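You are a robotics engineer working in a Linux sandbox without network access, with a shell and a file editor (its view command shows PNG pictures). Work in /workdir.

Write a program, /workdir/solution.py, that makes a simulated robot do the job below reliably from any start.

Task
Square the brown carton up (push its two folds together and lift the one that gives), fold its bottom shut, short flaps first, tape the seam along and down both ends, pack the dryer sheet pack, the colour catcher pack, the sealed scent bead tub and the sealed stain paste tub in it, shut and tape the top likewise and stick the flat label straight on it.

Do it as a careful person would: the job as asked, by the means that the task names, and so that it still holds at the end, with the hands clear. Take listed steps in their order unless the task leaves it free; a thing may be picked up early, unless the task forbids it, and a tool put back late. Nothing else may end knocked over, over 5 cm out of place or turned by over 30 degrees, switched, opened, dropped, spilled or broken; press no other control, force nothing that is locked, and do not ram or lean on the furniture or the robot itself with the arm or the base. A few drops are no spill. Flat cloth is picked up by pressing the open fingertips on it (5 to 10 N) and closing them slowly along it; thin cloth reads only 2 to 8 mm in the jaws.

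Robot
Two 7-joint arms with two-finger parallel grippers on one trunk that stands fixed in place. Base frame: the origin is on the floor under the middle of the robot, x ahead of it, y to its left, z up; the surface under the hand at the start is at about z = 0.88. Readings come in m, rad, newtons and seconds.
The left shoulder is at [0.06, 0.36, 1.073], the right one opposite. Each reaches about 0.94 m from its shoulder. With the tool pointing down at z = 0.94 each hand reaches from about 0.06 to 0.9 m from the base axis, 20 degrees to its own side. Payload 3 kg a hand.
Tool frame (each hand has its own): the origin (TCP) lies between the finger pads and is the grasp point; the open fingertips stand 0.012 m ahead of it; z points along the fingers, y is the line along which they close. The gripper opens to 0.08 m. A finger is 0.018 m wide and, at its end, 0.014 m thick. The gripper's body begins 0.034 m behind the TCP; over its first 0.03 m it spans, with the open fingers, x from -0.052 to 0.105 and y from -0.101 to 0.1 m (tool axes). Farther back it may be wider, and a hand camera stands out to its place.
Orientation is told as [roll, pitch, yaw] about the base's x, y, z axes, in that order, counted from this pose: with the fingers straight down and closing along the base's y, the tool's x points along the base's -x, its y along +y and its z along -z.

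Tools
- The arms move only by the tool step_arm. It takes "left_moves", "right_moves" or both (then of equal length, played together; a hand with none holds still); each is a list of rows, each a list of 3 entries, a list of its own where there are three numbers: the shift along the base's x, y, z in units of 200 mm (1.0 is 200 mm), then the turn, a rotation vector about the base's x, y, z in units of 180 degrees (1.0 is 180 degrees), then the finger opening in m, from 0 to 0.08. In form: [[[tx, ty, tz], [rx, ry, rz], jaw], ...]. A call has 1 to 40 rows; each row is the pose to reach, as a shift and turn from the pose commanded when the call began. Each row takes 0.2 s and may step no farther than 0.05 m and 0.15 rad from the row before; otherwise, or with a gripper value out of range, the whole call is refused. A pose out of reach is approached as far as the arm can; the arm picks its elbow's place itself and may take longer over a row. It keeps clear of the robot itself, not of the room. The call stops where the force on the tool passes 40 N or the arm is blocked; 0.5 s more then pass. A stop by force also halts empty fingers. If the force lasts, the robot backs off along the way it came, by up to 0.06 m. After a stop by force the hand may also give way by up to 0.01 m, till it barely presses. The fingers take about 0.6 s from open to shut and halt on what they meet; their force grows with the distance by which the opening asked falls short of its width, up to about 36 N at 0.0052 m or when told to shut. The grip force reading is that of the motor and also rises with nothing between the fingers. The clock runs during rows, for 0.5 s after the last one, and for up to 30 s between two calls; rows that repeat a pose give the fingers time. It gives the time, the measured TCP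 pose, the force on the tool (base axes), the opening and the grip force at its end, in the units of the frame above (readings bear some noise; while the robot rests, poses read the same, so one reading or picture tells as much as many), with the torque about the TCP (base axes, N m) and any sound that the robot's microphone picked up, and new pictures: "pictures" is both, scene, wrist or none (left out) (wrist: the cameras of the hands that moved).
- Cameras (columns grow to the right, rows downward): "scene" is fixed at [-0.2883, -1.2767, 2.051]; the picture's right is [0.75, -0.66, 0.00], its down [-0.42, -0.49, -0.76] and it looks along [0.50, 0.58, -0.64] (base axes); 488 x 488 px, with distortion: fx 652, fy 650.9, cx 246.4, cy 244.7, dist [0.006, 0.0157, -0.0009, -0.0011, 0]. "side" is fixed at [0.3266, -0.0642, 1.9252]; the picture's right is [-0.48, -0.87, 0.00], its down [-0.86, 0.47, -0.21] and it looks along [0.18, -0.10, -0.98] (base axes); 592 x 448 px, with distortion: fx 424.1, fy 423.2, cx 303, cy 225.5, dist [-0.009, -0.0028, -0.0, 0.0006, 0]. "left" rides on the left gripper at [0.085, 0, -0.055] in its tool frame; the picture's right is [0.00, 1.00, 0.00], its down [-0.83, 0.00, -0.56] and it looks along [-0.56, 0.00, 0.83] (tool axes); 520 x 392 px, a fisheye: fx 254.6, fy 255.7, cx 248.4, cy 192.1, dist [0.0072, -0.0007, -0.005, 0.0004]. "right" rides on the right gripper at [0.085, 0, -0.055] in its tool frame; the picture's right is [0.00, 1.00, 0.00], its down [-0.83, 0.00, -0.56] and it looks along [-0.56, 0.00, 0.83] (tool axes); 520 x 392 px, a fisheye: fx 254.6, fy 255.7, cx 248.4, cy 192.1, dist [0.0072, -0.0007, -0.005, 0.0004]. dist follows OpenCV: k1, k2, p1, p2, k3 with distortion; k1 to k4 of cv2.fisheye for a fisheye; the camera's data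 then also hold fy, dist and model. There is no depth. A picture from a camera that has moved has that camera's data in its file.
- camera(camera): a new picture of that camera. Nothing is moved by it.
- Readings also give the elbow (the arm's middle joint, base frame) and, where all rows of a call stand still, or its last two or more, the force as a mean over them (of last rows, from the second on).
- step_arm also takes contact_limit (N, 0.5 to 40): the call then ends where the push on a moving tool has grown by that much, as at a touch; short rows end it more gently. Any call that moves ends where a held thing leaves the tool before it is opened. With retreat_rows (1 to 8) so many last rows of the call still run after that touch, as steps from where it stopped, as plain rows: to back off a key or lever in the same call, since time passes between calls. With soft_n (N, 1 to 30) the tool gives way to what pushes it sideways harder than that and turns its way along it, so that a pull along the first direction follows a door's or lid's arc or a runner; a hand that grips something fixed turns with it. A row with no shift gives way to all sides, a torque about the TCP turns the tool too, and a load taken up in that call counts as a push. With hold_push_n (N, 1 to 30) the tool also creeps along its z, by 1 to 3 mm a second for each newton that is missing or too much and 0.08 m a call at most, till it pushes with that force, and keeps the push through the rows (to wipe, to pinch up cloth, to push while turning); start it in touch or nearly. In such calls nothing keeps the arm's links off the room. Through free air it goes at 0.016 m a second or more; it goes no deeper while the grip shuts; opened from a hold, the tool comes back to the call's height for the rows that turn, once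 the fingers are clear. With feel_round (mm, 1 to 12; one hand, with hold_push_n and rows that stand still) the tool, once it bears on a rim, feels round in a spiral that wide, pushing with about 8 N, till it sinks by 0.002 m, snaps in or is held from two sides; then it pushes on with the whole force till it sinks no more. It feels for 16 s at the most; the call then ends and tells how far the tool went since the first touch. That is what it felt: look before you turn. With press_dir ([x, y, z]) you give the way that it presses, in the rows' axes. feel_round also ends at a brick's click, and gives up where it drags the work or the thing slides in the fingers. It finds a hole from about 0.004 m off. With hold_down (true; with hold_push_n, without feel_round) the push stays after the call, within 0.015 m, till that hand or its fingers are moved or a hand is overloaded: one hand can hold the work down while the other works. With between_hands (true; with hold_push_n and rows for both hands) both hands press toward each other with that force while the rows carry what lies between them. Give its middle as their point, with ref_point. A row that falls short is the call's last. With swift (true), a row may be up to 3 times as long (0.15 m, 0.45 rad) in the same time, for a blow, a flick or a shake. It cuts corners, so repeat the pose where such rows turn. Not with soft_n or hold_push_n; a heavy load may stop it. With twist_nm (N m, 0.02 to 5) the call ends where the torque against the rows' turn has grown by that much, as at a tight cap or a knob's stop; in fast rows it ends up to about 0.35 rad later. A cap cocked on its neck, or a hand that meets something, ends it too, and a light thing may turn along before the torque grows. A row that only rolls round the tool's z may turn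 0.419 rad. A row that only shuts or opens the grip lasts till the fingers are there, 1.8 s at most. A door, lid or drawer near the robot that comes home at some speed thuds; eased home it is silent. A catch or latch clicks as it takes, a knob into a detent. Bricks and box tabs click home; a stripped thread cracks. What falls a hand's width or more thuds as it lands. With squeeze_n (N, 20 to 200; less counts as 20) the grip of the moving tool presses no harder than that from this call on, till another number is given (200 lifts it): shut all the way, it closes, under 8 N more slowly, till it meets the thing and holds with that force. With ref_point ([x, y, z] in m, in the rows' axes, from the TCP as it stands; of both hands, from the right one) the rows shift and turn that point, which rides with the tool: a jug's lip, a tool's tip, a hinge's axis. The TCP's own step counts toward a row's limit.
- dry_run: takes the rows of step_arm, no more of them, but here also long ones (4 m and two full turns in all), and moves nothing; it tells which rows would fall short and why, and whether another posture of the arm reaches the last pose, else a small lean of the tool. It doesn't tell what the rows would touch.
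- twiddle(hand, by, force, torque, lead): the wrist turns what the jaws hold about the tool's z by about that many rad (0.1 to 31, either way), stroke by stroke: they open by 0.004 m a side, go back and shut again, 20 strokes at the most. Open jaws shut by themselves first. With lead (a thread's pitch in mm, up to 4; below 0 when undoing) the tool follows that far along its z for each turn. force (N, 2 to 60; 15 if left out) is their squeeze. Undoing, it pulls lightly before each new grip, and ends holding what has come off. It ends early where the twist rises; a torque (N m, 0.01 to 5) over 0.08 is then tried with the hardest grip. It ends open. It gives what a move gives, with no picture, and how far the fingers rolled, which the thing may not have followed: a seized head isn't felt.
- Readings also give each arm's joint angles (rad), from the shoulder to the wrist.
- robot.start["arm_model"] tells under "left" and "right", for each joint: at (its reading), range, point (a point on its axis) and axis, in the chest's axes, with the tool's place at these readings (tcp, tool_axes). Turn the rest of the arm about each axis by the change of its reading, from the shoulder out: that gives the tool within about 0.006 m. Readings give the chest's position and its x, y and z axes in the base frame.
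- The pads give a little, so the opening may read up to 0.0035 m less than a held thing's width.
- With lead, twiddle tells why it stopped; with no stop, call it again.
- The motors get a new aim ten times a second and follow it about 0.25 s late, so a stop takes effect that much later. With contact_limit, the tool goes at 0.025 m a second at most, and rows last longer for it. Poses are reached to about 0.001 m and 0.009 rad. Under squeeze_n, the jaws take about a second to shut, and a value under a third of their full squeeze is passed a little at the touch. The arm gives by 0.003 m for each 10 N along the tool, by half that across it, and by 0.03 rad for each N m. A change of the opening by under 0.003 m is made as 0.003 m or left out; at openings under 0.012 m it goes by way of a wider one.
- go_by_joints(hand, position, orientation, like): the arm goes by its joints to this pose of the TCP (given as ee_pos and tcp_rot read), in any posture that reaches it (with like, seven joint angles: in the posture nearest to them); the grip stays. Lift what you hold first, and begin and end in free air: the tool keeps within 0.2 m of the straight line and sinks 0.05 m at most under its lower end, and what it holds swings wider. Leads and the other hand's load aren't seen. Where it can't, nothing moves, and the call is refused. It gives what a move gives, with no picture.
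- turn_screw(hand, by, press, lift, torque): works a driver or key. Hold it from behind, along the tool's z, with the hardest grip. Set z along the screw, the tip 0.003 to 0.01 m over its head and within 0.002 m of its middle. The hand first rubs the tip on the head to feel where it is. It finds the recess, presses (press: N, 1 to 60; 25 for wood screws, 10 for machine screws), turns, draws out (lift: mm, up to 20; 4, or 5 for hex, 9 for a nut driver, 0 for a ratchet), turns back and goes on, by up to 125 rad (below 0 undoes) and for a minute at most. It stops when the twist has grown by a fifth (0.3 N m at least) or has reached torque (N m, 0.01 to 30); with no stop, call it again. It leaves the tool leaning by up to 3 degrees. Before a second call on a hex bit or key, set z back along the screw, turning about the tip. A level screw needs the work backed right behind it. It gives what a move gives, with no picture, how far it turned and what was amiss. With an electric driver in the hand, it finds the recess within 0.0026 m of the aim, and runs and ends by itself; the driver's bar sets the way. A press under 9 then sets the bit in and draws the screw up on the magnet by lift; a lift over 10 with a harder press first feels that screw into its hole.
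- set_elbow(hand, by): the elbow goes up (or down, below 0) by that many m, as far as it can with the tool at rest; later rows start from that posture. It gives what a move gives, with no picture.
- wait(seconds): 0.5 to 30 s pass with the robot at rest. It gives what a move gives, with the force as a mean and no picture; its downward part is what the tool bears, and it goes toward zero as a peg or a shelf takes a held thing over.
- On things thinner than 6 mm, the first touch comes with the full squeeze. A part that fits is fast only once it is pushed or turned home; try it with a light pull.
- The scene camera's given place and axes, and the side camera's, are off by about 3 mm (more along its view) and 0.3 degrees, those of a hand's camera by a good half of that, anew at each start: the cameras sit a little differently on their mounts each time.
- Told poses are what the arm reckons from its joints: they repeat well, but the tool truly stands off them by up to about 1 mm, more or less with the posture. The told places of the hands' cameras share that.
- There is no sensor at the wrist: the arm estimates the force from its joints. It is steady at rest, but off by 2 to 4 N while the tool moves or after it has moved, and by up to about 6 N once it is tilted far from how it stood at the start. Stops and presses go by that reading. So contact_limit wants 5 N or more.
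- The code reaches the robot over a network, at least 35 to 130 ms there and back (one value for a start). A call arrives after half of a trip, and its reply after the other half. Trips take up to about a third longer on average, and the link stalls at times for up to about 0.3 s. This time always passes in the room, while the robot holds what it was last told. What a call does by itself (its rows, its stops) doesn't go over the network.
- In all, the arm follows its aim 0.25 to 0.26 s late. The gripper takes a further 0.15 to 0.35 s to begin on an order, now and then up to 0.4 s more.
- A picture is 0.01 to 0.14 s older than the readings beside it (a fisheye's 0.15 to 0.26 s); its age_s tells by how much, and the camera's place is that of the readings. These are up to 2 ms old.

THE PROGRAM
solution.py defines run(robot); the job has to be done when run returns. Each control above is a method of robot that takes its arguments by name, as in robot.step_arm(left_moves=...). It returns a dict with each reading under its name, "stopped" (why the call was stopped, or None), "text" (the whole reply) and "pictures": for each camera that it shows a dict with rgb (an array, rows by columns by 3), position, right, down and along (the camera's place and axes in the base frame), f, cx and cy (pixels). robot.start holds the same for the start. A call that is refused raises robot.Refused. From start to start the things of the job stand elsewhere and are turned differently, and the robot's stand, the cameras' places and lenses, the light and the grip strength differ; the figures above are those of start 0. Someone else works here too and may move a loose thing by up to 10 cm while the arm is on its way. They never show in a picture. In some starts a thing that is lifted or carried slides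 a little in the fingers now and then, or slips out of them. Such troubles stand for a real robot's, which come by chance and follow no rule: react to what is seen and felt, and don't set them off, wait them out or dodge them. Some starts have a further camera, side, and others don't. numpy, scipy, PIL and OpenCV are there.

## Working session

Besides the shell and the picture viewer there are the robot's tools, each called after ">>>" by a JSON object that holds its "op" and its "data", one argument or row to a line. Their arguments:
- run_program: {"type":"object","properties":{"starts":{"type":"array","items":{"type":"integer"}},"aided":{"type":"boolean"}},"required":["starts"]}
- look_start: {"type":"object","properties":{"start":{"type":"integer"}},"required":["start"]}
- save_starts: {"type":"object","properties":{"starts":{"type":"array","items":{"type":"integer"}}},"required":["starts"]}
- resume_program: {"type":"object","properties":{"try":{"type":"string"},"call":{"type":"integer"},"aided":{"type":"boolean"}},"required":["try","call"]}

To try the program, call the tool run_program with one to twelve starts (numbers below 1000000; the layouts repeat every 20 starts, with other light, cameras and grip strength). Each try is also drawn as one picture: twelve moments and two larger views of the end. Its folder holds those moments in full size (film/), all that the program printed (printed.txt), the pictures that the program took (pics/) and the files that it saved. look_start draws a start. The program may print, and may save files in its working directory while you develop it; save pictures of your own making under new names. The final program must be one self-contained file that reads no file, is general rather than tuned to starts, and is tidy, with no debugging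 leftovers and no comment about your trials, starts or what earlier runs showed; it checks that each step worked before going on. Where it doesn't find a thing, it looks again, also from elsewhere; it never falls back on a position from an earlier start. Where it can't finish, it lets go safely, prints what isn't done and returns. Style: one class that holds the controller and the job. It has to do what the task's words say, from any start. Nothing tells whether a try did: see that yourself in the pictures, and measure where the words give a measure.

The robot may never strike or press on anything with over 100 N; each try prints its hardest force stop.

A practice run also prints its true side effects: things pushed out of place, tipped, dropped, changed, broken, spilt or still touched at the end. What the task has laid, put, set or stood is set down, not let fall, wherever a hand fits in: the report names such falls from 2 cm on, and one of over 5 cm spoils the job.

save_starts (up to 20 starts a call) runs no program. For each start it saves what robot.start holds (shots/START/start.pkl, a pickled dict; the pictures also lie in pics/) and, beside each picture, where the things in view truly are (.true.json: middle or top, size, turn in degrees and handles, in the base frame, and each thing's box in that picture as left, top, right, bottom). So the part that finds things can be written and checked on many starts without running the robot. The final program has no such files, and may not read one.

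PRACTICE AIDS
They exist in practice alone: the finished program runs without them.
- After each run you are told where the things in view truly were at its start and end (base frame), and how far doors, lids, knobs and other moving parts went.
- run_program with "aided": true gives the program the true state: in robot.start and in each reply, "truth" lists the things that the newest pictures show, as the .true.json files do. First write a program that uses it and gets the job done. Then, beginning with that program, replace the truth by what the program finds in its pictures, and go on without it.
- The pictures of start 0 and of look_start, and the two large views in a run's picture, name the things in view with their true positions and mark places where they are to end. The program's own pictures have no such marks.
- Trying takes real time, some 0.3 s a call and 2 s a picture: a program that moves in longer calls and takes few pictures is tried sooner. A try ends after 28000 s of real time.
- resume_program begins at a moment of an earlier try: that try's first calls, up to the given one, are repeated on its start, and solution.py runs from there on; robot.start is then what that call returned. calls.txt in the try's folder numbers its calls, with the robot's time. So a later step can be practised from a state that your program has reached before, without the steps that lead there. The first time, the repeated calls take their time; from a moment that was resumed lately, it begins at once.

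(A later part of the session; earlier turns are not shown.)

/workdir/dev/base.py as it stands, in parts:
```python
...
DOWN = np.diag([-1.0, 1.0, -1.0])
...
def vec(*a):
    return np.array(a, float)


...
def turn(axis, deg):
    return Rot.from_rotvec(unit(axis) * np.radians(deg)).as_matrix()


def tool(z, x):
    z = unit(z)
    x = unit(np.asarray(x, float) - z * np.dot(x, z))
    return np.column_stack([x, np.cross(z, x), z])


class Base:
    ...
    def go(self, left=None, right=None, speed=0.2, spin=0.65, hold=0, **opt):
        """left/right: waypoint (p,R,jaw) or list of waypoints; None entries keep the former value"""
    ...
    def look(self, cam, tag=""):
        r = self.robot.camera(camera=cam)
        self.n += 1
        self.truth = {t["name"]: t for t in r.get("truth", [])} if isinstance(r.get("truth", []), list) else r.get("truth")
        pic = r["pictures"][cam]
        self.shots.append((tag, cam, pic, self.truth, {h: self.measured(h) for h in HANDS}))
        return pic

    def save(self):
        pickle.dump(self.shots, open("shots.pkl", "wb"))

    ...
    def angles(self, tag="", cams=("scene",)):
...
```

>>> {"op": "resume_program", "data": {
  "try": "018_start11",
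  "call": 48,
  "aided": true
}}

```text
start 11: the program ran to its end; ended at 76 s after 16 calls; force stops 0; side effects: welcome right bottom is still touched; picture: runs/021_start11/film.png
truly, at the start (base frame, m): brown carton middle [0.553, -0.233, 0.882], turned -89.0 degrees; dryer sheet pack middle [0.52, 0.075, 0.917], turned -90.0 degrees; brown carton inside top [0.513, -0.234, 0.976], turned -89.0 degrees; colour catcher pack middle [0.52, -0.035, 0.915], turned -90.0 degrees; sealed scent bead tub middle [0.44, 0.075, 0.916], turned -90.0 degrees; sealed stain paste tub middle [0.44, -0.035, 0.912], turned -90.0 degrees; flat label middle [0.64, 0.02, 0.967], turned -90.0 degrees; label feeder middle [0.666, 0.02, 0.929], turned -90.0 degrees; supplies work board middle [0.565, 0.02, 0.886], turned -90.0 degrees; brown carton back bottom flap middle [0.464, -0.42, 0.892], turned to 0.0 degrees (shut 90.0, open 0.0); brown carton back wall middle [0.557, -0.418, 0.892], turned to 178.0 degrees (shut 90.0, open 0.0); brown carton right bottom flap middle [0.469, -0.433, 0.885], turned to -0.0 degrees (shut 90.0, open 0.0); brown carton right wall middle [0.557, -0.431, 0.885], turned to 2.0 degrees (shut 90.0, open 0.0); brown carton back top flap middle [0.65, -0.416, 0.892], turned to 0.0 degrees (shut 90.0, open 0.0); brown carton right top flap middle [0.646, -0.429, 0.885], turned to -0.0 degrees (shut 90.0, open 0.0); brown carton front bottom flap middle [0.46, -0.235, 0.882], turned to 0.0 degrees (shut 90.0, open 0.0)
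truly, at the end (base frame, m): brown carton middle [0.537, -0.201, 0.882], turned -89.0 degrees; dryer sheet pack middle [0.52, 0.075, 0.917], turned -90.0 degrees; brown carton inside top [0.498, -0.201, 0.976], turned -89.0 degrees; colour catcher pack middle [0.523, -0.007, 0.915], turned -98.0 degrees; sealed scent bead tub middle [0.44, 0.075, 0.916], turned -90.0 degrees; sealed stain paste tub middle [0.44, -0.035, 0.912], turned -90.0 degrees; flat label middle [0.64, 0.02, 0.967], turned -90.0 degrees; brown carton right bottom flap middle [0.452, -0.36, 0.96], turned to 1.8 degrees (shut 90.0, open 0.0); brown carton back wall middle [0.539, -0.305, 1.038], turned to 124.5 degrees (shut 90.0, open 0.0); brown carton back bottom flap middle [0.447, -0.307, 1.038], turned to 0.1 degrees (shut 90.0, open 0.0); brown carton right wall middle [0.54, -0.36, 0.959], turned to 55.5 degrees (shut 90.0, open 0.0); brown carton back top flap middle [0.632, -0.304, 1.038], turned to 0.1 degrees (shut 90.0, open 0.0); brown carton left wall middle [0.536, -0.147, 0.961], turned to 55.5 degrees (shut 90.0, open 0.0); brown carton left bottom flap middle [0.448, -0.148, 0.961], turned to 0.0 degrees (shut 90.0, open 0.0); brown carton left top flap middle [0.625, -0.145, 0.961], turned to 0.1 degrees (shut 90.0, open 0.0); brown carton right top flap middle [0.629, -0.358, 0.959], turned to -0.0 degrees (shut 90.0, open 0.0)
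truly, parts that move: brown carton back bottom flap turns from 90 (shut) to 0 (open) degrees: 0 at the start, 0 to 0.1 on the way, 0.1 at the end; brown carton back wall turns from 90 (shut) to 0 (open) degrees: 178 at the start, 57.7 to 178 on the way, 124.5 at the end; brown carton right bottom flap turns from 90 (shut) to 0 (open) degrees: -0 at the start, -0 to 13.6 on the way, 1.8 at the end; brown carton right wall turns from 90 (shut) to 0 (open) degrees: 2 at the start, 2 to 122.3 on the way, 55.5 at the end; brown carton back top flap turns from 90 (shut) to 0 (open) degrees: 0 at the start, 0 to 0.1 on the way, 0.1 at the end; brown carton right top flap turns from 90 (shut) to 0 (open) degrees: -0 at the start, -0 to -0 on the way, -0 at the end; brown carton front bottom flap turns from 90 (shut) to 0 (open) degrees: 0 at the start, 0 to 0.1 on the way, 0.1 at the end; brown carton left wall turns from 90 (shut) to 0 (open) degrees: 85.5 at the start, 55.4 to 122.3 on the way, 55.5 at the end
[1] ready t=56.0
     l p=[ 0.5019 -0.2405  1.0859] F=[0.8, 0.1, 7.4] T=[-0.14, 0.08, 0.04] w=0.0499 q=[ 0.55  0.56  0.48  1.36 -0.12  1.07 -0.59]
     r p=[ 0.413  -0.4443  0.9921] F=[-0.9, -0.1, -0.3] T=[-0.23, 0.03, -0.42] w=0.0299 q=[-0.07  0.34 -0.69  2.32  0.99  2.08 -1.24]
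[3] flap 45 [0.507, -0.292, 0.882] -88.0 0 {'rBf': 13.6, 'bw': 92.3, 'rw': 87.7, 'bBf': 0.1, 'btf': 0.1, 'lw': 87.7, 'lBf': 0.0, 'ltf': 0.0, 'fBf': 0.1, 'rtf': -0.0} F [1.8, 3.5, 8.5] [-1.0, -7.8, -0.9]
[5] flap 0 [0.506, -0.292, 0.882] -89.0 0 {'rBf': 2.1, 'bw': 92.7, 'rw': 87.3, 'bBf': 0.1, 'btf': 0.1, 'lw': 87.3, 'lBf': 0.0, 'ltf': 0.0, 'fBf': 0.1, 'rtf': -0.0} F [1.4, -1.1, 8.4] [0.8, -1.0, -0.1]
[7] flap 88 [0.517, -0.228, 0.882] -87.0 0 {'rBf': 1.6, 'bw': 107.7, 'rw': 72.3, 'bBf': 0.1, 'btf': 0.1, 'lw': 72.3, 'lBf': 0.0, 'rtf': -0.0, 'ltf': 0.0, 'fBf': 0.1} F [0.1, -0.1, 0.4] [0.9, 0.1, -0.5]
[9] flap 20 [0.515, -0.228, 0.882] -89.0 0 {'rBf': 1.6, 'bw': 117.6, 'bBf': 0.1, 'rw': 62.4, 'btf': 0.1, 'lw': 62.4, 'lBf': 0.0, 'ltf': 0.0, 'rtf': -0.0} F [0.0, -0.2, 0.3] [0.2, -0.6, 1.3]
[11] flap 105 [0.538, -0.201, 0.882] -88.0 0 {'rBf': 1.8, 'bw': 116.9, 'bBf': 0.1, 'rw': 63.1, 'btf': 0.1, 'lw': 63.1, 'lBf': 0.0, 'rtf': -0.0, 'ltf': 0.1} F [-0.6, 0.3, 0.2] [0.1, -3.2, -0.3]
[13] flap 30 [0.537, -0.201, 0.882] -89.0 0 {'rBf': 1.8, 'bw': 124.6, 'bBf': 0.1, 'rw': 55.4, 'btf': 0.1, 'lw': 55.4, 'lBf': 0.0, 'ltf': 0.1, 'fBf': 0.1} F [-0.4, -0.4, 0.7] [0.3, -1.7, 0.3]
[16] free [0.537, -0.201, 0.882] -89.0 0 {'rBf': 1.8, 'bw': 124.5, 'bBf': 0.1, 'rw': 55.5, 'btf': 0.1, 'lw': 55.5, 'lBf': 0.0, 'ltf': 0.1, 'rtf': -0.0} F [-0.8, -0.3, -0.4] [0.6, -1.6, 0.1]
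```

```bash
cd /workdir && cat > dev/e10.py <<'EOF'

def run(robot):
    c = Base(robot)
    c.jaw = {"left": 0.05, "right": 0.05}
    try:
        pl = c.aim["left"][0]
        c.go(left=(pl + vec(0, -0.0085, -0.005),), speed=0.02)
        c.angles("sq")
        hinge = vec(0.505 - 0.0455, -0.419, 0.88 + 0.112)
        def P(ang, r, yaw=0.0):
            a = np.radians(ang)
            R = turn(Z, -yaw) @ tool(Y, -X)
            r = min(r, 0.036 / max(0.1, np.sin(a)))
            face = hinge + r * vec(-np.cos(a), np.sin(a), 0) + 0.0035 * vec(-np.sin(a), -np.cos(a), 0)
            return (face - R @ vec(-0.009, 0, 0.012), R, 0.03)
        c.go(right=[(vec(0.42, -0.52, 1.12), DOWN), (vec(0.40, -0.47, 1.0), tool(Y, -X)), P(-8, 0.07)])
        a = -8
        for a1, r, yaw in ((-4, 0.07, 0), (8, 0.07, 0), (16, 0.07, 0), (30, 0.07, 0), (45, 0.07, 0), (0, 0.07, 0), (60, 0.07, 0), (88, 0.07, 0), (20, 0.05, 0), (105, 0.05, 17), (30, 0.035, 0)):
            c.go(right=[P(x, r, yaw * max(0, x) / 105) for x in np.linspace(a, a1, 6)[1:]], speed=0.05, hold=4); a = a1
            c.angles("flap %d" % a1)
        c.look("right")
        pl = c.aim["left"][0]
        c.go(left=(pl + 0.03 * Z,), speed=0.03, hold=10)
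        c.angles("free")
    finally:
        c.save()
EOF
cat dev/base.py dev/e10.py > solution.py
```

```text
(no output)
```

>>> {"op": "resume_program", "data": {
  "try": "018_start11",
  "call": 48,
  "aided": true
}}

```text
start 11: the program ran to its end; ended at 92 s after 28 calls; force stops 0; side effects: none; picture: runs/022_start11/film.png
truly, at the start (base frame, m): brown carton middle [0.553, -0.233, 0.882], turned -89.0 degrees; dryer sheet pack middle [0.52, 0.075, 0.917], turned -90.0 degrees; brown carton inside top [0.513, -0.234, 0.976], turned -89.0 degrees; colour catcher pack middle [0.52, -0.035, 0.915], turned -90.0 degrees; sealed scent bead tub middle [0.44, 0.075, 0.916], turned -90.0 degrees; sealed stain paste tub middle [0.44, -0.035, 0.912], turned -90.0 degrees; flat label middle [0.64, 0.02, 0.967], turned -90.0 degrees; label feeder middle [0.666, 0.02, 0.929], turned -90.0 degrees; supplies work board middle [0.565, 0.02, 0.886], turned -90.0 degrees; brown carton back bottom flap middle [0.464, -0.42, 0.892], turned to 0.0 degrees (shut 90.0, open 0.0); brown carton back wall middle [0.557, -0.418, 0.892], turned to 178.0 degrees (shut 90.0, open 0.0); brown carton right bottom flap middle [0.469, -0.433, 0.885], turned to -0.0 degrees (shut 90.0, open 0.0); brown carton right wall middle [0.557, -0.431, 0.885], turned to 2.0 degrees (shut 90.0, open 0.0); brown carton back top flap middle [0.65, -0.416, 0.892], turned to 0.0 degrees (shut 90.0, open 0.0); brown carton right top flap middle [0.646, -0.429, 0.885], turned to -0.0 degrees (shut 90.0, open 0.0); brown carton front bottom flap middle [0.46, -0.235, 0.882], turned to 0.0 degrees (shut 90.0, open 0.0)
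truly, at the end (base frame, m): brown carton middle [0.535, -0.295, 0.882], turned -70.0 degrees; dryer sheet pack middle [0.52, 0.075, 0.917], turned -90.0 degrees; brown carton inside top [0.498, -0.309, 0.976], turned -70.0 degrees; colour catcher pack middle [0.523, -0.007, 0.915], turned -98.0 degrees; sealed scent bead tub middle [0.44, 0.075, 0.916], turned -90.0 degrees; sealed stain paste tub middle [0.44, -0.035, 0.912], turned -90.0 degrees; flat label middle [0.64, 0.02, 0.967], turned -90.0 degrees; brown carton right bottom flap middle [0.492, -0.423, 0.977], turned to 23.1 degrees (shut 90.0, open 0.0); brown carton back wall middle [0.546, -0.325, 1.068], turned to 100.0 degrees (shut 90.0, open 0.0); brown carton back bottom flap middle [0.46, -0.357, 1.069], turned to -2.1 degrees (shut 90.0, open 0.0); brown carton left wall middle [0.504, -0.21, 0.975], turned to 80.0 degrees (shut 90.0, open 0.0); brown carton front bottom flap middle [0.449, -0.327, 0.882], turned to 0.8 degrees (shut 90.0, open 0.0); brown carton back top flap middle [0.633, -0.294, 1.068], turned to 0.1 degrees (shut 90.0, open 0.0); brown carton left bottom flap middle [0.421, -0.241, 0.975], turned to 0.0 degrees (shut 90.0, open 0.0); brown carton right wall middle [0.578, -0.411, 0.974], turned to 80.0 degrees (shut 90.0, open 0.0); brown carton left top flap middle [0.588, -0.18, 0.975], turned to 0.0 degrees (shut 90.0, open 0.0)
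truly, parts that move: brown carton back bottom flap turns from 90 (shut) to 0 (open) degrees: 0 at the start, -2.1 to 0.2 on the way, -2.1 at the end; brown carton back wall turns from 90 (shut) to 0 (open) degrees: 178 at the start, 87 to 178 on the way, 100 at the end; brown carton right bottom flap turns from 90 (shut) to 0 (open) degrees: -0 at the start, -0 to 47.4 on the way, 23.1 at the end; brown carton right wall turns from 90 (shut) to 0 (open) degrees: 2 at the start, 2 to 93 on the way, 80 at the end; brown carton back top flap turns from 90 (shut) to 0 (open) degrees: 0 at the start, 0 to 0.1 on the way, 0.1 at the end; brown carton right top flap turns from 90 (shut) to 0 (open) degrees: -0 at the start, -0 to -0 on the way, -0 at the end; brown carton front bottom flap turns from 90 (shut) to 0 (open) degrees: 0 at the start, 0 to 0.8 on the way, 0.8 at the end; brown carton left wall turns from 90 (shut) to 0 (open) degrees: 92.6 at the start, 80 to 93 on the way, 80 at the end
f': 0.0, 'rw': 89.8, 'rBf': -0.0, 'rtf': -0.0, 'fBf': 0.1} F [1.0, 0.3, 15.4] [0.3, -0.8, -0.3]
[5] flap -4 [0.503, -0.313, 0.882] -89.0 0 {'rBf': -0.0, 'bw': 90.2, 'bBf': 0.1, 'btf': 0.1, 'lw': 89.8, 'rw': 89.8, 'lBf': 0.0, 'ltf': 0.0, 'fBf': 0.1, 'rtf': -0.0} F [0.4, -1.3, 14.8] [0.3, -1.7, 1.4]
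[7] flap 8 [0.503, -0.313, 0.882] -89.0 0 {'rBf': 8.0, 'bw': 90.0, 'bBf': 0.1, 'btf': 0.1, 'lw': 90.0, 'rw': 90.0, 'lBf': 0.0, 'ltf': 0.0, 'fBf': 0.1, 'rtf': -0.0} F [-0.3, 0.4, 15.0] [-1.5, -3.5, -0.4]
[9] flap 16 [0.503, -0.313, 0.882] -89.0 0 {'rBf': 15.1, 'bw': 90.0, 'bBf': 0.1, 'btf': 0.1, 'lw': 90.0, 'rw': 90.0, 'lBf': 0.0, 'ltf': 0.0, 'fBf': 0.1, 'rtf': -0.0} F [-0.5, 1.3, 15.2] [-2.1, -5.3, 0.4]
[11] flap 30 [0.503, -0.313, 0.882] -89.0 0 {'rBf': 28.1, 'bw': 90.0, 'bBf': 0.1, 'btf': 0.1, 'lw': 90.0, 'rw': 90.0, 'fBf': 0.1, 'lBf': 0.0, 'ltf': 0.0, 'rtf': -0.0} F [-0.2, 1.1, 14.9] [-2.9, -4.6, -1.1]
[13] flap 45 [0.51, -0.311, 0.882] -86.0 0 {'rBf': 37.5, 'bw': 90.1, 'rw': 90.0, 'bBf': 0.1, 'btf': 0.1, 'lw': 90.0, 'fBf': 0.1, 'lBf': 0.0, 'ltf': 0.0, 'rtf': -0.0} F [3.2, -0.3, 15.5] [-5.3, -5.1, -0.7]
[15] flap 0 [0.508, -0.312, 0.882] -87.0 0 {'rBf': 16.9, 'bw': 90.1, 'bBf': 0.1, 'btf': 0.1, 'lw': 89.9, 'rw': 89.9, 'lBf': 0.0, 'ltf': 0.0, 'fBf': 0.1, 'rtf': -0.0} F [2.2, -1.8, 15.4] [-1.2, -1.0, 0.1]
[17] flap 60 [0.515, -0.308, 0.882] -82.0 0 {'rBf': 43.2, 'bw': 90.3, 'rw': 89.7, 'bBf': 0.1, 'btf': 0.1, 'lw': 89.7, 'fBf': 0.1, 'lBf': 0.0, 'ltf': 0.0, 'rtf': -0.0} F [4.1, -0.4, 15.7] [-5.5, -2.6, 0.7]
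[19] flap 88 [0.523, -0.302, 0.882] -77.0 0 {'rBf': 47.4, 'bw': 90.9, 'rw': 89.1, 'bBf': 0.2, 'btf': 0.1, 'lw': 89.1, 'fBf': 0.2, 'lBf': 0.0, 'ltf': 0.0} F [4.9, 1.2, 15.9] [-5.8, -5.3, -0.9]
[21] flap 20 [0.519, -0.304, 0.882] -79.0 0 {'rBf': 23.4, 'bw': 90.8, 'bBf': 0.2, 'btf': 0.1, 'lw': 89.2, 'rw': 89.2, 'lBf': 0.0, 'fBf': 0.5, 'ltf': 0.0, 'rtf': -0.0} F [4.1, 0.0, 15.5] [-1.0, -1.7, -0.6]
[23] flap 105 [0.536, -0.296, 0.882] -70.0 0 {'rBf': 37.5, 'bw': 87.0, 'bBf': 0.2, 'btf': 0.1, 'rw': 93.0, 'lw': 93.0, 'fBf': 0.2, 'lBf': 0.0, 'ltf': 0.0} F [1.0, 12.0, 16.4] [-3.6, -16.9, -2.8]
[25] flap 30 [0.536, -0.296, 0.882] -70.0 1 {'bw': 88.1, 'rBf': 23.1, 'bBf': -0.1, 'btf': 0.1, 'lw': 91.9, 'lBf': 0.0, 'fBf': 0.7, 'rw': 91.9, 'ltf': 0.0} F [2.5, 2.0, 15.6] [0.2, -0.6, 0.2]
[28] free [0.535, -0.295, 0.882] -70.0 0 {'rBf': 23.1, 'bw': 100.0, 'bBf': -2.1, 'lw': 80.0, 'fBf': 0.8, 'btf': 0.1, 'lBf': 0.0, 'rw': 80.0, 'ltf': 0.0} F [-1.2, -0.9, -2.0] [0.0, -0.6, 0.3]
```

```bash
cd /workdir
cat > dev/job.py <<'EOF'
import numpy as np
import cv2
from scipy.spatial.transform import Rotation as Rot

X, Y, Z = np.eye(3)
DOWN = np.diag([-1.0, 1.0, -1.0])
SIDE = {"left": 1.0, "right": -1.0}

LENGTH, WIDTH, HEIGHT, CARD, FLAP = 0.21, 0.185, 0.091, 0.0035, 0.094
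SHORT_HINGE = 0.041
TIP_EDGE = np.array([-0.009, 0.0, 0.012])
HEEL = np.array([-0.052, 0.0, -0.034])


def vec(*values):
    return np.array(values, float)


def unit(v):
    return np.asarray(v, float) / np.linalg.norm(v)


def turn(axis, degrees):
    return Rot.from_rotvec(unit(axis) * np.radians(degrees)).as_matrix()


def tool(z, x):
    z = unit(z)
    x = unit(x - z * np.dot(x, z))
    return np.column_stack([x, np.cross(z, x), z])


def cos(degrees):
    return np.cos(np.radians(degrees))


def sin(degrees):
    return np.sin(np.radians(degrees))


class Packer:
    def __init__(self, robot):
        self.robot = robot
        self.now = robot.start
        self.aim = {hand: self.measured(hand) for hand in SIDE}
        self.jaw = {hand: 0.08 for hand in SIDE}
        self.table = 0.88

    def measured(self, hand):
        return (np.array(self.now[hand + "_ee_pos"], float),
                Rot.from_euler("xyz", self.now[hand + "_tcp_rot"]).as_matrix() @ DOWN)

    def force(self, hand):
        return np.array(self.now.get(hand + "_mean force", self.now[hand + "_wrist_force"]), float)

    def play(self, rows, **options):
        count = len(next(iter(rows.values())))
        for first in range(0, count, 40):
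            moves = {}
            for hand, path in rows.items():
                p0, R0 = self.aim[hand]
                moves[hand + "_moves"] = [[((p - p0) / 0.2).tolist(),
                                           (Rot.from_matrix(R @ R0.T).as_rotvec() / np.pi).tolist(), float(jaw)]
                                          for p, R, jaw in path[first:first + 40]]
            self.now = self.robot.step_arm(**moves, **options)
            loose = self.now["stopped"] or "soft_n" in options or "hold_push_n" in options
            for hand, path in rows.items():
                p, R, self.jaw[hand] = path[first:first + 40][-1]
                self.aim[hand] = self.measured(hand) if loose else (p, R)
            if self.now["stopped"]:
                return False
        return True

    def go(self, left=None, right=None, speed=0.2, spin=0.65, hold=0, **options):
        ways = {}
        for hand, way in (("left", left), ("right", right)):
            if way is None:
                continue
            ways[hand] = [(*self.aim[hand], self.jaw[hand])]
            for point in [way] if isinstance(way, tuple) else way:
                point = point + (None,) * (3 - len(point))
                ways[hand].append(tuple(old if new is None else new for new, old in zip(point, ways[hand][-1])))
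        rows = {hand: [] for hand in ways}
        for k in range(1, max(len(way) for way in ways.values())):
            legs = {hand: (way[min(k - 1, len(way) - 1)], way[min(k, len(way) - 1)]) for hand, way in ways.items()}
            turns = {hand: Rot.from_matrix(b[1] @ a[1].T).as_rotvec() for hand, (a, b) in legs.items()}
            seconds = max(max(np.linalg.norm(b[0] - a[0]) / speed, np.linalg.norm(turns[hand]) / spin)
                          for hand, (a, b) in legs.items())
            count = max(1, int(np.ceil(seconds / 0.2 - 1e-6)))
            for hand, (a, b) in legs.items():
                rows[hand] += [(a[0] + t * (b[0] - a[0]), Rot.from_rotvec(t * turns[hand]).as_matrix() @ a[1], b[2])
                               for t in np.arange(1, count + 1) / count]
        return self.play({hand: path + path[-1:] * hold for hand, path in rows.items()}, **options)

    def both(self, pairs, **options):
        return self.go(left=[pair[0] for pair in pairs], right=[pair[1] for pair in pairs], **options)

    # ---- squaring

    def drag_flat(self):
        middle, along = self.find_flat()
        self.go(right=[(middle + 0.15 * Z, tool(-Z, np.cross(along, Z)), 0.08), (middle + 0.035 * Z,)],
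                left=(self.spot + vec(-0.05, 0.37, 0.27), tool(-Z, Y), 0.05))
        self.go(right=(middle + 0.01 * Z,), contact_limit=8)
        self.go(right=(vec(*self.spot[:2], self.aim["right"][0][2]), DOWN), speed=0.05, spin=0.3, hold_push_n=8)
        self.go(right=(self.spot + 0.1 * Z,))

    def fold_poses(self, fold, angle, press, shift=0.0, cover=0.0045, up=0.0):
        corner = fold - shift * Y
        R = turn(X, 8) @ tool(-Z, Y)
        height = 0.002 - (R @ vec(0.009, 0, 0.012))[2] + 0.0025

        def wall(z):
            return CARD * sin(angle) - max(0.0, z - CARD * (1 + cos(angle))) * cos(angle) / sin(angle)

        stop = max(wall(height + p[2]) - p[1] for p in (R @ TIP_EDGE, R @ vec(-0.009, 0, 0.007), R @ HEEL, R @ vec(-0.052, 0, -0.076)))
        lifted = corner + vec(0, -LENGTH - WIDTH * cos(angle) - CARD * sin(angle),
                              CARD + WIDTH * sin(angle) - CARD * cos(angle))
        return ((corner + vec(0, stop - press / 2, height + up), R, 0.05),
                (lifted + vec(0, press / 2 - 0.009, 0.012 - cover + up), tool(-Z, Y), 0.05))

    def square_up(self):
        middle, along = self.find_flat()
        fold = middle + (LENGTH + WIDTH) / 2 * Y

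        def arc(*steps, **options):
            self.both([self.fold_poses(fold, *step) for step in steps], **options)
            self.note("arc %s" % (steps[-1],))

        arc((2, -0.016, 0, 0.0045, 0.1), (2, -0.016, 0, 0.0045, 0.02))
        arc((2, -0.016), (2, 0.016), (7, 0.017, 0.002), (14, 0.016, 0.004), speed=0.03)
        arc((20, 0.008, 0.008), (30, 0.005, 0.02), (40, 0.004, 0.035), speed=0.06)
        arc((50, 0.003, 0.05), (60, 0.003, 0.065), speed=0.06)
        arc((70, 0.002, 0.08, 0.008), (80, 0.001, 0.09, 0.014), (88, 0.001, 0.09, 0.018), speed=0.06)
        self.go(right=(None,), hold=6, hold_push_n=12)
        self.note("pinned")
        corner = fold - 0.09 * Y
        self.centre = corner + vec(0, -LENGTH / 2, WIDTH / 2 + CARD)

        def on_top(angle, up):
            return (corner + vec(0, -0.04 - WIDTH * cos(angle), 2 * CARD + WIDTH * sin(angle) + 0.013 + up),
                    turn(X, -15) @ tool(-Z, Y))

        p = self.aim["left"][0]
        self.go(left=[(p + vec(0, 0.015, 0.03),), (p + vec(0, 0.015, 0.23),), on_top(88, 0.025)])
        self.go(left=on_top(88, -0.005), speed=0.03)
        self.note("on top")
        p = self.aim["right"][0]
        self.go(right=[(p + vec(0, -0.01, 0.02),), (p + vec(0, -0.07, 0.05),)])
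        self.go(left=[on_top(a, -0.005) for a in (94, 100, 105, 110, 115, 110, 105, 100, 95, 90)], speed=0.06)
        self.note("overbent")

    # ---- short flaps

    def flap_pose(self, hand, centre, frame, angle, tilt=0.0, off=0.0, away=0.0):
        """frame: columns = across, along (y), flaps' direction."""
        s = SIDE[hand]
        lever = 0.034
        point = vec(off, s * (LENGTH / 2 + CARD / 2 - lever * sin(angle) + CARD / 2 * cos(angle) + away),
                    SHORT_HINGE + lever * cos(angle) + CARD / 2 * sin(angle))
        R = frame @ turn(X, s * tilt) @ tool(-s * Y, Z)
        return centre + frame @ point - R @ TIP_EDGE, R, 0.07

    def stand_up(self):
        lying, off = turn(Y, -90), 0.028
        c0 = self.centre
        self.go(right=[(c0 + vec(-0.06, -0.21, 0.12), DOWN), self.flap_pose("right", c0, lying, 0, 0, off, 0.03),
                       self.flap_pose("right", c0, lying, 0, 0, off, 0.008)])
        self.go(right=self.flap_pose("right", c0, lying, 8, 0, off), speed=0.03)
        self.note("right at flap")
        p = self.aim["left"][0]
        self.go(left=[(p + 0.012 * Z,)], speed=0.02)
        self.go(left=[(p + vec(0, 0.02, 0.04),), (c0 + vec(-0.06, 0.22, 0.15), DOWN), self.flap_pose("left", c0, lying, 0, 0, off + 0.06, 0.06),
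                      self.flap_pose("left", c0, lying, 0, 0, off, 0.035)])
        self.note("left off")
        self.both([[self.flap_pose(h, c0, lying, a, 0, off) for h in SIDE] for a in (8, 24)], speed=0.03)
        self.note("squeezed")
        c1 = vec(*self.spot[:2], self.table + HEIGHT / 2 + FLAP)
        pairs = []
        for k in np.linspace(0, 1, 13):
            frame = turn(Y, -90 * (1 - k))
            c = c0 + (c1 - c0) * k
            c[2] = self.table + 0.012 + (WIDTH / 2 + CARD) * cos(90 * k) + (HEIGHT / 2 + FLAP) * sin(90 * k)
            pairs.append([self.flap_pose(h, c, frame, 24, 0, off) for h in SIDE])
        self.both(pairs[:1], speed=0.03)
        self.note("lifted")
        self.both(pairs[1:], speed=0.1, spin=0.4)
        self.note("turned")
        self.both([[self.flap_pose(h, c1, np.eye(3), 24, 0, off) for h in SIDE]], speed=0.03)
        self.note("down")
        self.centre = c1
        self.fold_short(off)

    def fold_short(self, off):
        for angles in ((35, 45, 60), (70, 80, 90), (97, 104)):
            self.both([[self.flap_pose(h, self.centre, np.eye(3), a, 15 * (a - 24) / 80, off) for h in SIDE] for a in angles], speed=0.03)
            self.note("short %d" % angles[-1])
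        self.both([[self.flap_pose(h, self.centre, np.eye(3), a, 15, off, away) for h in SIDE] for a, away in ((80, 0), (60, 0), (30, 0), (10, 0.04))], speed=0.05)
        self.note("released")
EOF
cat > dev/harness.py <<'EOF'


import pickle, copy
np.set_printoptions(precision=4, suppress=True, linewidth=160)


class Spy:
    def __init__(self, robot, owner):
        self._r, self._o = robot, owner
        self.start, self.Refused = robot.start, robot.Refused

    def __getattr__(self, name):
        def call(**k):
            o = self._o
            o.states[o.n] = copy.deepcopy({a: v for a, v in o.__dict__.items() if a not in ("robot", "now", "states", "shots", "truth", "quiet")})
            r = getattr(self._r, name)(**k)
            o.n += 1
            extra = [l for l in r["text"].split("\n") if not l.startswith(("left_", "right_", "chest", "clock", "truth", "left joints", "right joints", "stops so far"))]
            if extra and name != "camera":
                print("   [%d]" % o.n, " | ".join(extra)[:330])
            if name == "camera":
                o.truth.update({t["name"]: t for t in r.get("truth", [])})
                o.shots.append((getattr(o, "tag", ""), k["camera"], r["pictures"][k["camera"]], {t["name"]: t for t in r.get("truth", [])}, {h: o.measured(h) for h in SIDE}))
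            return r
        return call


class Dev(Packer):
    def __init__(self, robot):
        self.n, self.states, self.shots = 0, {}, []
        self.truth = {t["name"]: t for t in robot.start.get("truth", [])}
        self.quiet = False
        Packer.__init__(self, Spy(robot, self))
        if STATE:
            self.__dict__.update(pickle.loads(STATE))
        elif "supplies work board" in self.truth:
            self.spot = vec(*self.truth["supplies work board"]["centre"]) + vec(-0.065, -0.34, -0.006)

    def snap(self, cam, tag=""):
        self.tag = tag
        return self.robot.camera(camera=cam)

    def note(self, tag="", cams=("scene",)):
        T = {}
        if not self.quiet:
            for cam in cams:
                T.update({t["name"]: t for t in self.snap(cam, tag).get("truth", [])})
        b = T.get("brown carton", {})
        J = {"".join(w[0] if w != "bottom" else "B" for w in k.split()[2:]): t["now"] for k, t in T.items() if "now" in t}
        a = J.get("lw", J.get("rw", 180 - J.get("bw", 180)))
        print("[%d] %s" % (self.n, tag), b.get("centre"), b.get("yaw"), b.get("tilt"), "a=%.1f" % a,
              " ".join("%s=%.0f" % (k[:2], v) for k, v in sorted(J.items()) if k[-1] == "f" and abs(v) > 0.9),
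              "F", np.round(self.force("left")), np.round(self.force("right")),
              "err", *[np.round(1000 * (self.measured(h)[0] - self.aim[h][0])).astype(int) for h in SIDE])

    def state(self, tag=""):
        s = "[%d] %s t=%.1f" % (self.n, tag, self.now["clock"])
        for h in SIDE:
            s += "\n     %s p=%s F=%s T=%s w=%.4f q=%s" % (h[0], self.measured(h)[0], self.now[h + "_wrist_force"], self.now[h + "_torque"], self.now[h + "_gripper_width"], np.round(self.now[h + "_joint angles"], 2))
        print(s)

    def true_flat(self):
        self.snap("scene")
        b = self.truth["brown carton"]
        u = turn(Z, b["yaw"]) @ X
        return vec(*b["centre"][:2], 0.88) + (0.1975 - 0.105) * u, u

    def __getattr__(self, name):
        if name.startswith("find_"):
            return getattr(self, "true_" + name[5:])
        raise AttributeError(name)

    def finish(self):
        self.states[self.n] = copy.deepcopy({a: v for a, v in self.__dict__.items() if a not in ("robot", "now", "states", "shots", "truth", "quiet")})
        pickle.dump(self.shots, open("shots.pkl", "wb"))
        pickle.dump(self.states, open("states.pkl", "wb"))


def run(robot):
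    c = Dev(robot)
    try:
        script(c)
    finally:
        c.finish()
EOF
cat > mk.py <<'EOF'
import sys,glob,pickle,textwrap,os,re
code=sys.argv[1]
if os.path.exists(code): code=open(code).read()
state=b''
if len(sys.argv)>2:
    d=sorted(glob.glob(f'runs/{sys.argv[2]}*'))[-1]
    state=pickle.dumps(pickle.load(open(d+'/states.pkl','rb'))[int(sys.argv[3])])
job=open('dev/job.py').read().split('\ndef run(robot):')[0]
open('solution.py','w').write(job+'\nSTATE = %r\n'%state+open('dev/harness.py').read()+'\n\ndef script(c):\n'+textwrap.indent(code,'    ')+'\n')
compile(open('solution.py').read(),'solution.py','exec')
EOF
python3 mk.py "c.drag_flat(); c.square_up(); c.stand_up(); c.state(); c.snap('left'); c.snap('right')"
```

```text
(no output)
```

>>> {"op": "run_program", "data": {
  "starts": [11],
  "aided": true
}}

```text
start 11: the program ran to its end; ended at 66 s after 48 calls; force stops 0; side effects: none; picture: runs/023_start11/film.png
truly, at the start (base frame, m): brown carton middle [0.553, -0.233, 0.882], turned -89.0 degrees; dryer sheet pack middle [0.52, 0.075, 0.917], turned -90.0 degrees; brown carton inside top [0.513, -0.234, 0.976], turned -89.0 degrees; colour catcher pack middle [0.52, -0.035, 0.915], turned -90.0 degrees; sealed scent bead tub middle [0.44, 0.075, 0.916], turned -90.0 degrees; sealed stain paste tub middle [0.44, -0.035, 0.912], turned -90.0 degrees; flat label middle [0.64, 0.02, 0.967], turned -90.0 degrees; label feeder middle [0.666, 0.02, 0.929], turned -90.0 degrees; supplies work board middle [0.565, 0.02, 0.886], turned -90.0 degrees; brown carton back bottom flap middle [0.464, -0.42, 0.892], turned to 0.0 degrees (shut 90.0, open 0.0); brown carton back wall middle [0.557, -0.418, 0.892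], turned to 178.0 degrees (shut 90.0, open 0.0); brown carton right bottom flap middle [0.469, -0.433, 0.885], turned to -0.0 degrees (shut 90.0, open 0.0); brown carton right wall middle [0.557, -0.431, 0.885], turned to 2.0 degrees (shut 90.0, open 0.0); brown carton back top flap middle [0.65, -0.416, 0.892], turned to 0.0 degrees (shut 90.0, open 0.0); brown carton right top flap middle [0.646, -0.429, 0.885], turned to -0.0 degrees (shut 90.0, open 0.0); brown carton front bottom flap middle [0.46, -0.235, 0.882], turned to 0.0 degrees (shut 90.0, open 0.0)
truly, at the end (base frame, m): brown carton middle [0.518, -0.252, 0.882], turned -63.0 degrees; dryer sheet pack middle [0.52, 0.075, 0.917], turned -90.0 degrees; brown carton inside top [0.483, -0.27, 0.976], turned -63.0 degrees; colour catcher pack middle [0.52, -0.035, 0.915], turned -90.0 degrees; sealed scent bead tub middle [0.44, 0.075, 0.916], turned -90.0 degrees; sealed stain paste tub middle [0.44, -0.034, 0.912], turned -88.0 degrees; flat label middle [0.64, 0.02, 0.967], turned -90.0 degrees; brown carton back bottom flap middle [0.506, -0.434, 0.984], turned to -1.0 degrees (shut 90.0, open 0.0); brown carton back wall middle [0.589, -0.392, 0.983], turned to 148.1 degrees (shut 90.0, open 0.0); brown carton right bottom flap middle [0.522, -0.456, 0.932], turned to 1.0 degrees (shut 90.0, open 0.0); brown carton left top flap middle [0.585, -0.188, 0.934], turned to 0.6 degrees (shut 90.0, open 0.0); brown carton left wall middle [0.506, -0.227, 0.934], turned to 31.9 degrees (shut 90.0, open 0.0); brown carton back top flap middle [0.672, -0.35, 0.983], turned to 0.0 degrees (shut 90.0, open 0.0); brown carton left bottom flap middle [0.427, -0.267, 0.934], turned to 1.0 degrees (shut 90.0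, open 0.0); brown carton front top flap middle [0.601, -0.21, 0.882], turned to 0.8 degrees (shut 90.0, open 0.0); brown carton right top flap middle [0.68, -0.377, 0.931], turned to 0.5 degrees (shut 90.0, open 0.0)
truly, parts that move: brown carton back bottom flap turns from 90 (shut) to 0 (open) degrees: 0 at the start, -3.4 to 0 on the way, -1 at the end; brown carton back wall turns from 90 (shut) to 0 (open) degrees: 178 at the start, 93.4 to 178 on the way, 148.1 at the end; brown carton right bottom flap turns from 90 (shut) to 0 (open) degrees: -0 at the start, -0 to 6.2 on the way, 1 at the end; brown carton right wall turns from 90 (shut) to 0 (open) degrees: 2 at the start, 2 to 86.6 on the way, 32.2 at the end; brown carton back top flap turns from 90 (shut) to 0 (open) degrees: 0 at the start, 0 to 0 on the way, 0 at the end; brown carton right top flap turns from 90 (shut) to 0 (open) degrees: -0 at the start, -0 to 0.5 on the way, 0.5 at the end; brown carton front bottom flap turns from 90 (shut) to 0 (open) degrees: 0 at the start, -4.7 to 0.4 on the way, 0.4 at the end; brown carton left wall turns from 90 (shut) to 0 (open) degrees: 2 at the start, 2 to 86.6 on the way, 31.9 at the end
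ed; the commanded pose now lies on the row's line, as far along as the tool got
[8] arc (2, -0.016, 0, 0.0045, 0.02) [0.502, -0.227, 0.882] -90.0 0 a=2.0  F [-0.  0.  0.] [ 0. -2. -2.] err [ 0 -1  0] [-2  0 -5]
[10] arc (14, 0.016, 0.004) [0.504, -0.23, 0.882] -90.0 0 a=13.9  F [-2. 22.  4.] [  0. -21.   2.] err [ 2  8 -1] [-2 -6 -3]
[12] arc (40, 0.004, 0.035) [0.502, -0.256, 0.884] -90.0 1 a=36.2  F [ 0.  5. -1.] [-0. -6. -0.] err [ 0  1 -1] [-2 -1 -4]
[14] arc (60, 0.003, 0.065) [0.504, -0.262, 0.895] -90.0 7 a=39.7  F [-1. 13.  5.] [ -1. -12.   1.] err [2 3 2] [-3 -4 -4]
[16] arc (88, 0.001, 0.09, 0.018) [0.504, -0.306, 0.882] -90.0 0 a=84.1  F [ 0. 10.  9.] [-1. -6. 10.] err [2 2 4] [-2 -2  0]
[18] pinned [0.504, -0.306, 0.882] -90.0 0 a=84.1  F [-2. 13. 11.] [ 1. -9. 12.] err [2 2 4] [0 0 0]
[21] on top [0.504, -0.306, 0.882] -90.0 0 a=84.5  F [-1. -1. 10.] [ 0. -4. 13.] err [0 0 5] [0 1 0]
[24] overbent [0.504, -0.306, 0.882] -90.0 0 a=86.4  F [-1.  1. 10.] [ 0. -2. -1.] err [ 0 -1  6] [ 0  2 -6]
[27] right at flap [0.504, -0.306, 0.882] -90.0 0 a=86.6 rB=5 F [-2.  2. 10.] [ 1. -4.  1.] err [0 0 6] [-1  0 -5]
[30] left off [0.545, -0.207, 0.882] -90.0 0 a=37.1 lB=1 rB=1 F [-5. -6. 32.] [ 1. -1.  0.] err [-1 -4 15] [-1  2 -5]
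[32] squeezed [0.545, -0.213, 0.883] -91.0 1 a=34.5 bB=-3 fB=-2 lB=4 rB=5 F [-12.  23.  22.] [  2. -20.  -0.] err [1 9 6] [-1 -7 -5]
[34] lifted [0.546, -0.221, 0.884] -91.0 2 a=40.6 bB=-3 fB=-5 lB=8 rB=6 F [-2. 13.  5.] [ -0. -13.   1.] err [3 6 1] [ 0 -3 -6]
[36] turned [0.518, -0.252, 0.882] -63.0 0 a=31.9 bB=-1 lB=1 rB=1 F [-2. -3.  0.] [ 1. -1.  1.] err [0 0 1] [-1  2 -6]
[38] down [0.518, -0.252, 0.882] -63.0 0 a=31.9 bB=-1 lB=1 rB=1 F [-2. -2.  2.] [ 0. -1.  3.] err [0 0 0] [ 0  2 -6]
[40] short 60 [0.518, -0.252, 0.882] -63.0 0 a=31.9 bB=-1 lB=1 rB=1 F [ 0. -2.  0.] [ 1. -1.  0.] err [0 0 0] [ 0  2 -6]
[42] short 90 [0.518, -0.252, 0.882] -63.0 0 a=31.9 bB=-1 lB=1 rB=1 F [-3. -1. -1.] [ 0. -1.  0.] err [0 0 0] [ 0  2 -6]
[44] short 104 [0.518, -0.252, 0.882] -63.0 0 a=31.9 bB=-1 lB=1 rB=1 F [-2. -2. -0.] [ 0. -1.  0.] err [0 0 0] [ 0  2 -5]
[46] released [0.518, -0.252, 0.882] -63.0 0 a=31.9 bB=-1 lB=1 rB=1 F [-3. -3.  0.] [2. 0. 0.] err [0 0 0] [ 0  2 -6]
[46]  t=66.1
     l p=[ 0.5278 -0.1686  1.1063] F=[-2.6, -3.2, 0.0] T=[-0.13, 0.08, 0.43] w=0.0700 q=[0.68 0.26 0.03 1.92 1.77 0.83 0.99]
     r p=[ 0.5278 -0.4697  1.1003] F=[1.6, 0.3, 0.3] T=[-0.13, 0.03, -0.07] w=0.0700 q=[ 0.    0.24 -0.68  1.99  1.05  1.99  0.71]
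```

```bash
cd /workdir && python3 - <<'EOF'
s=open('dev/job.py').read()
s=s.replace("""                self.aim[hand] = self.measured(hand) if loose else (p, R)
""","""                self.aim[hand] = self.measured(hand) if loose else (p, R)
""")
s=s.replace("""    def both(self,""","""    def free(self, *hands):
        for hand in hands or SIDE:
            self.aim[hand] = self.measured(hand)

    def both(self,""")
s=s.replace("""        self.go(right=(self.spot + 0.1 * Z,))
""","""        self.go(right=(self.spot + 0.1 * Z,))
        self.free()
""")
open('dev/job.py','w').write(s)
EOF
cat > /tmp/s.py <<'EOF'
c.free("right")
def Q(a, up=0.0):
    y = min(-0.411 - WIDTH * cos(a), -0.335)
    return (vec(0.504, y + 0.012, 0.88 + 2 * CARD + WIDTH * sin(a) + 0.012 + up), turn(X, 10) @ tool(-Z, Y))
c.go(right=[Q(86.4, 0.04), Q(86.4, 0.01)])
c.go(right=Q(86.4, -0.003), speed=0.02)
p = c.aim["left"][0]
c.go(left=[(p + 0.03 * Z,), (p + vec(0, 0.15, 0.08),)])
c.note("swapped")
last = 90
for top in (140, 150, 160, 168):
    c.go(right=[Q(a, -0.003) for a in range(last, top + 1, 2)], speed=0.05)
    c.note("at %d" % top)
    c.go(right=[Q(a, -0.003) for a in range(top, 89, -2)], speed=0.05)
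    c.note("back")
    c.go(right=Q(90, 0.01), speed=0.02, hold=5)
    c.note("free")
    c.go(right=Q(90, -0.003), speed=0.02)
EOF
python3 mk.py /tmp/s.py 023 24
```

```text
(no output)
```

>>> {"op": "resume_program", "data": {
  "try": "023_start11",
  "call": 24,
  "aided": true
}}

```text
start 11: the program ran to its end; ended at 92 s after 32 calls; force stops 6, the hardest at 64 N; side effects: none; picture: runs/024_start11/film.png
truly, at the start (base frame, m): brown carton middle [0.553, -0.233, 0.882], turned -89.0 degrees; dryer sheet pack middle [0.52, 0.075, 0.917], turned -90.0 degrees; brown carton inside top [0.513, -0.234, 0.976], turned -89.0 degrees; colour catcher pack middle [0.52, -0.035, 0.915], turned -90.0 degrees; sealed scent bead tub middle [0.44, 0.075, 0.916], turned -90.0 degrees; sealed stain paste tub middle [0.44, -0.035, 0.912], turned -90.0 degrees; flat label middle [0.64, 0.02, 0.967], turned -90.0 degrees; label feeder middle [0.666, 0.02, 0.929], turned -90.0 degrees; supplies work board middle [0.565, 0.02, 0.886], turned -90.0 degrees; brown carton back bottom flap middle [0.464, -0.42, 0.892], turned to 0.0 degrees (shut 90.0, open 0.0); brown carton back wall middle [0.557, -0.418, 0.892], turned to 178.0 degrees (shut 90.0, open 0.0); brown carton right bottom flap middle [0.469, -0.433, 0.885], turned to -0.0 degrees (shut 90.0, open 0.0); brown carton right wall middle [0.557, -0.431, 0.885], turned to 2.0 degrees (shut 90.0, open 0.0); brown carton back top flap middle [0.65, -0.416, 0.892], turned to 0.0 degrees (shut 90.0, open 0.0); brown carton right top flap middle [0.646, -0.429, 0.885], turned to -0.0 degrees (shut 90.0, open 0.0); brown carton front bottom flap middle [0.46, -0.235, 0.882], turned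 to 0.0 degrees (shut 90.0, open 0.0)
truly, at the end (base frame, m): brown carton middle [0.504, -0.361, 0.882], turned -89.0 degrees; dryer sheet pack middle [0.52, 0.075, 0.917], turned -90.0 degrees; brown carton inside top [0.464, -0.362, 0.976], turned -89.0 degrees; colour catcher pack middle [0.52, -0.035, 0.915], turned -90.0 degrees; sealed scent bead tub middle [0.44, 0.075, 0.916], turned -90.0 degrees; sealed stain paste tub middle [0.44, -0.035, 0.912], turned -90.0 degrees; flat label middle [0.64, 0.02, 0.967], turned -90.0 degrees; brown carton back wall middle [0.504, -0.404, 1.065], turned to 103.6 degrees (shut 90.0, open 0.0); brown carton back top flap middle [0.597, -0.403, 1.065], turned to 0.0 degrees (shut 90.0, open 0.0); brown carton back bottom flap middle [0.412, -0.406, 1.065], turned to 0.0 degrees (shut 90.0, open 0.0); brown carton right wall middle [0.505, -0.49, 0.973], turned to 76.4 degrees (shut 90.0, open 0.0); brown carton left wall middle [0.502, -0.276, 0.974], turned to 76.4 degrees (shut 90.0, open 0.0); brown carton right top flap middle [0.594, -0.488, 0.973], turned to -0.0 degrees (shut 90.0, open 0.0); brown carton right bottom flap middle [0.417, -0.491, 0.973], turned to -0.0 degrees (shut 90.0, open 0.0); brown carton left top flap middle [0.591, -0.275, 0.974], turned to 0.0 degrees (shut 90.0, open 0.0); brown carton left bottom flap middle [0.414, -0.277, 0.974], turned to 0.0 degrees (shut 90.0, open 0.0)
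truly, parts that move: brown carton back bottom flap turns from 90 (shut) to 0 (open) degrees: 0 at the start, 0 to 0 on the way, 0 at the end; brown carton back wall turns from 90 (shut) to 0 (open) degrees: 178 at the start, 45 to 178 on the way, 103.6 at the end; brown carton right bottom flap turns from 90 (shut) to 0 (open) degrees: -0 at the start, -0 to -0 on the way, -0 at the end; brown carton right wall turns from 90 (shut) to 0 (open) degrees: 2 at the start, 2 to 135 on the way, 76.4 at the end; brown carton back top flap turns from 90 (shut) to 0 (open) degrees: 0 at the start, 0 to 0 on the way, 0 at the end; brown carton right top flap turns from 90 (shut) to 0 (open) degrees: -0 at the start, -0 to -0 on the way, -0 at the end; brown carton front bottom flap turns from 90 (shut) to 0 (open) degrees: 0 at the start, 0 to 0 on the way, 0 at the end; brown carton left wall turns from 90 (shut) to 0 (open) degrees: 2 at the start, 2 to 135 on the way, 76.4 at the end
[28] swapped [0.504, -0.306, 0.882] -90.0 0 a=86.2  F [0. 0. 1.] [-2. -2. 10.] err [ 0 -1  0] [0 0 5]
[30] at 140 [0.504, -0.36, 0.882] -89.0 0 a=135.0  F [ 1. -0.  1.] [-6.  3. 36.] err [-1 -1  0] [ 0  1 16]
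[32] back [0.504, -0.361, 0.882] -89.0 0 a=93.0  F [ 1. -0.  1.] [ 2. -1.  8.] err [ 0 -1 -1] [ 1 -1  5]
[34] free [0.504, -0.361, 0.882] -89.0 0 a=76.7  F [ 1. -0.  1.] [-1. -2.  1.] err [ 0 -2 -1] [0 0 0]
   [36] stopped in row 15 (right hand): the force on the tool passed its limit at 47 N (the readings are from after the stop); the commanded pose is now the measured one
[37] at 150 [0.504, -0.361, 0.882] -89.0 0 a=98.4  F [0. 0. 2.] [ 1. -1.  6.] err [ 0 -2 -1] [0 0 0]
   [38] stopped in row 4 (right hand): the force on the tool passed its limit at 56 N (the readings are from after the stop); the commanded pose is now the measured one
[39] back [0.504, -0.361, 0.882] -89.0 0 a=97.7  F [-1. -1.  0.] [ 2. -1.  7.] err [ 0 -2 -1] [0 0 0]
[41] free [0.504, -0.361, 0.882] -89.0 0 a=76.4  F [-1. -0.  0.] [-0. -1. -1.] err [ 0 -2 -1] [ 0  0 -1]
   [43] stopped in row 15 (right hand): the force on the tool passed its limit at 44 N (the readings are from after the stop); the commanded pose is now the measured one
[44] at 160 [0.504, -0.361, 0.882] -89.0 0 a=99.4  F [-1. -0.  1.] [ 1. -1.  6.] err [ 0 -2 -1] [0 0 0]
   [45] stopped in row 4 (right hand): the force on the tool passed its limit at 48 N (the readings are from after the stop); the commanded pose is now the measured one
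[46] back [0.504, -0.361, 0.882] -89.0 0 a=99.8  F [-1. -0.  0.] [ 0. -0.  7.] err [ 0 -1 -1] [0 0 0]
[48] free [0.504, -0.361, 0.882] -89.0 0 a=76.4  F [-1.  0.  1.] [-1. -1. -1.] err [ 0 -2 -1] [ 0  0 -1]
   [50] stopped in row 15 (right hand): the force on the tool passed its limit at 45 N (the readings are from after the stop); the commanded pose is now the measured one
[51] at 168 [0.504, -0.361, 0.882] -89.0 0 a=99.3  F [-1.  0.  1.] [-2.  0.  2.] err [ 0 -1 -1] [0 0 0]
   [52] stopped in row 4 (right hand): the force on the tool passed its limit at 64 N (the readings are from after the stop); the commanded pose is now the measured one
[53] back [0.504, -0.361, 0.882] -89.0 0 a=98.5  F [-1.  0.  1.] [2. 0. 4.] err [ 0 -1 -1] [0 0 0]
[55] free [0.504, -0.361, 0.882] -89.0 0 a=76.4  F [-1.  0.  1.] [ 1. -0.  0.] err [ 0 -2 -1] [0 0 0]
```

```bash
cd /workdir && cat > /tmp/s.py <<'EOF'
def Q(a, up=0.0):
    y = -0.411 - WIDTH * cos(a)
    return (vec(0.504, y + 0.012, 0.88 + 2 * CARD + WIDTH * sin(a) + 0.012 + up), turn(X, 10) @ tool(-Z, Y))
for top in (136, 140, 144, 148, 152):
    c.go(right=[Q(a, -0.002) for a in range(90, top + 1, 2)], speed=0.05)
    c.note("at %d" % top)
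    c.go(right=[Q(a, -0.002) for a in range(top, 89, -2)], speed=0.05)
    c.go(right=Q(90, 0.01), speed=0.02, hold=5)
    c.note("free")
    a = 180 - c.truth["brown carton back wall"]["now"]
    c.go(right=[Q(a, 0.01), Q(a, -0.002)], speed=0.02)
EOF
python3 mk.py /tmp/s.py 024 28
```

```text
(no output)
```

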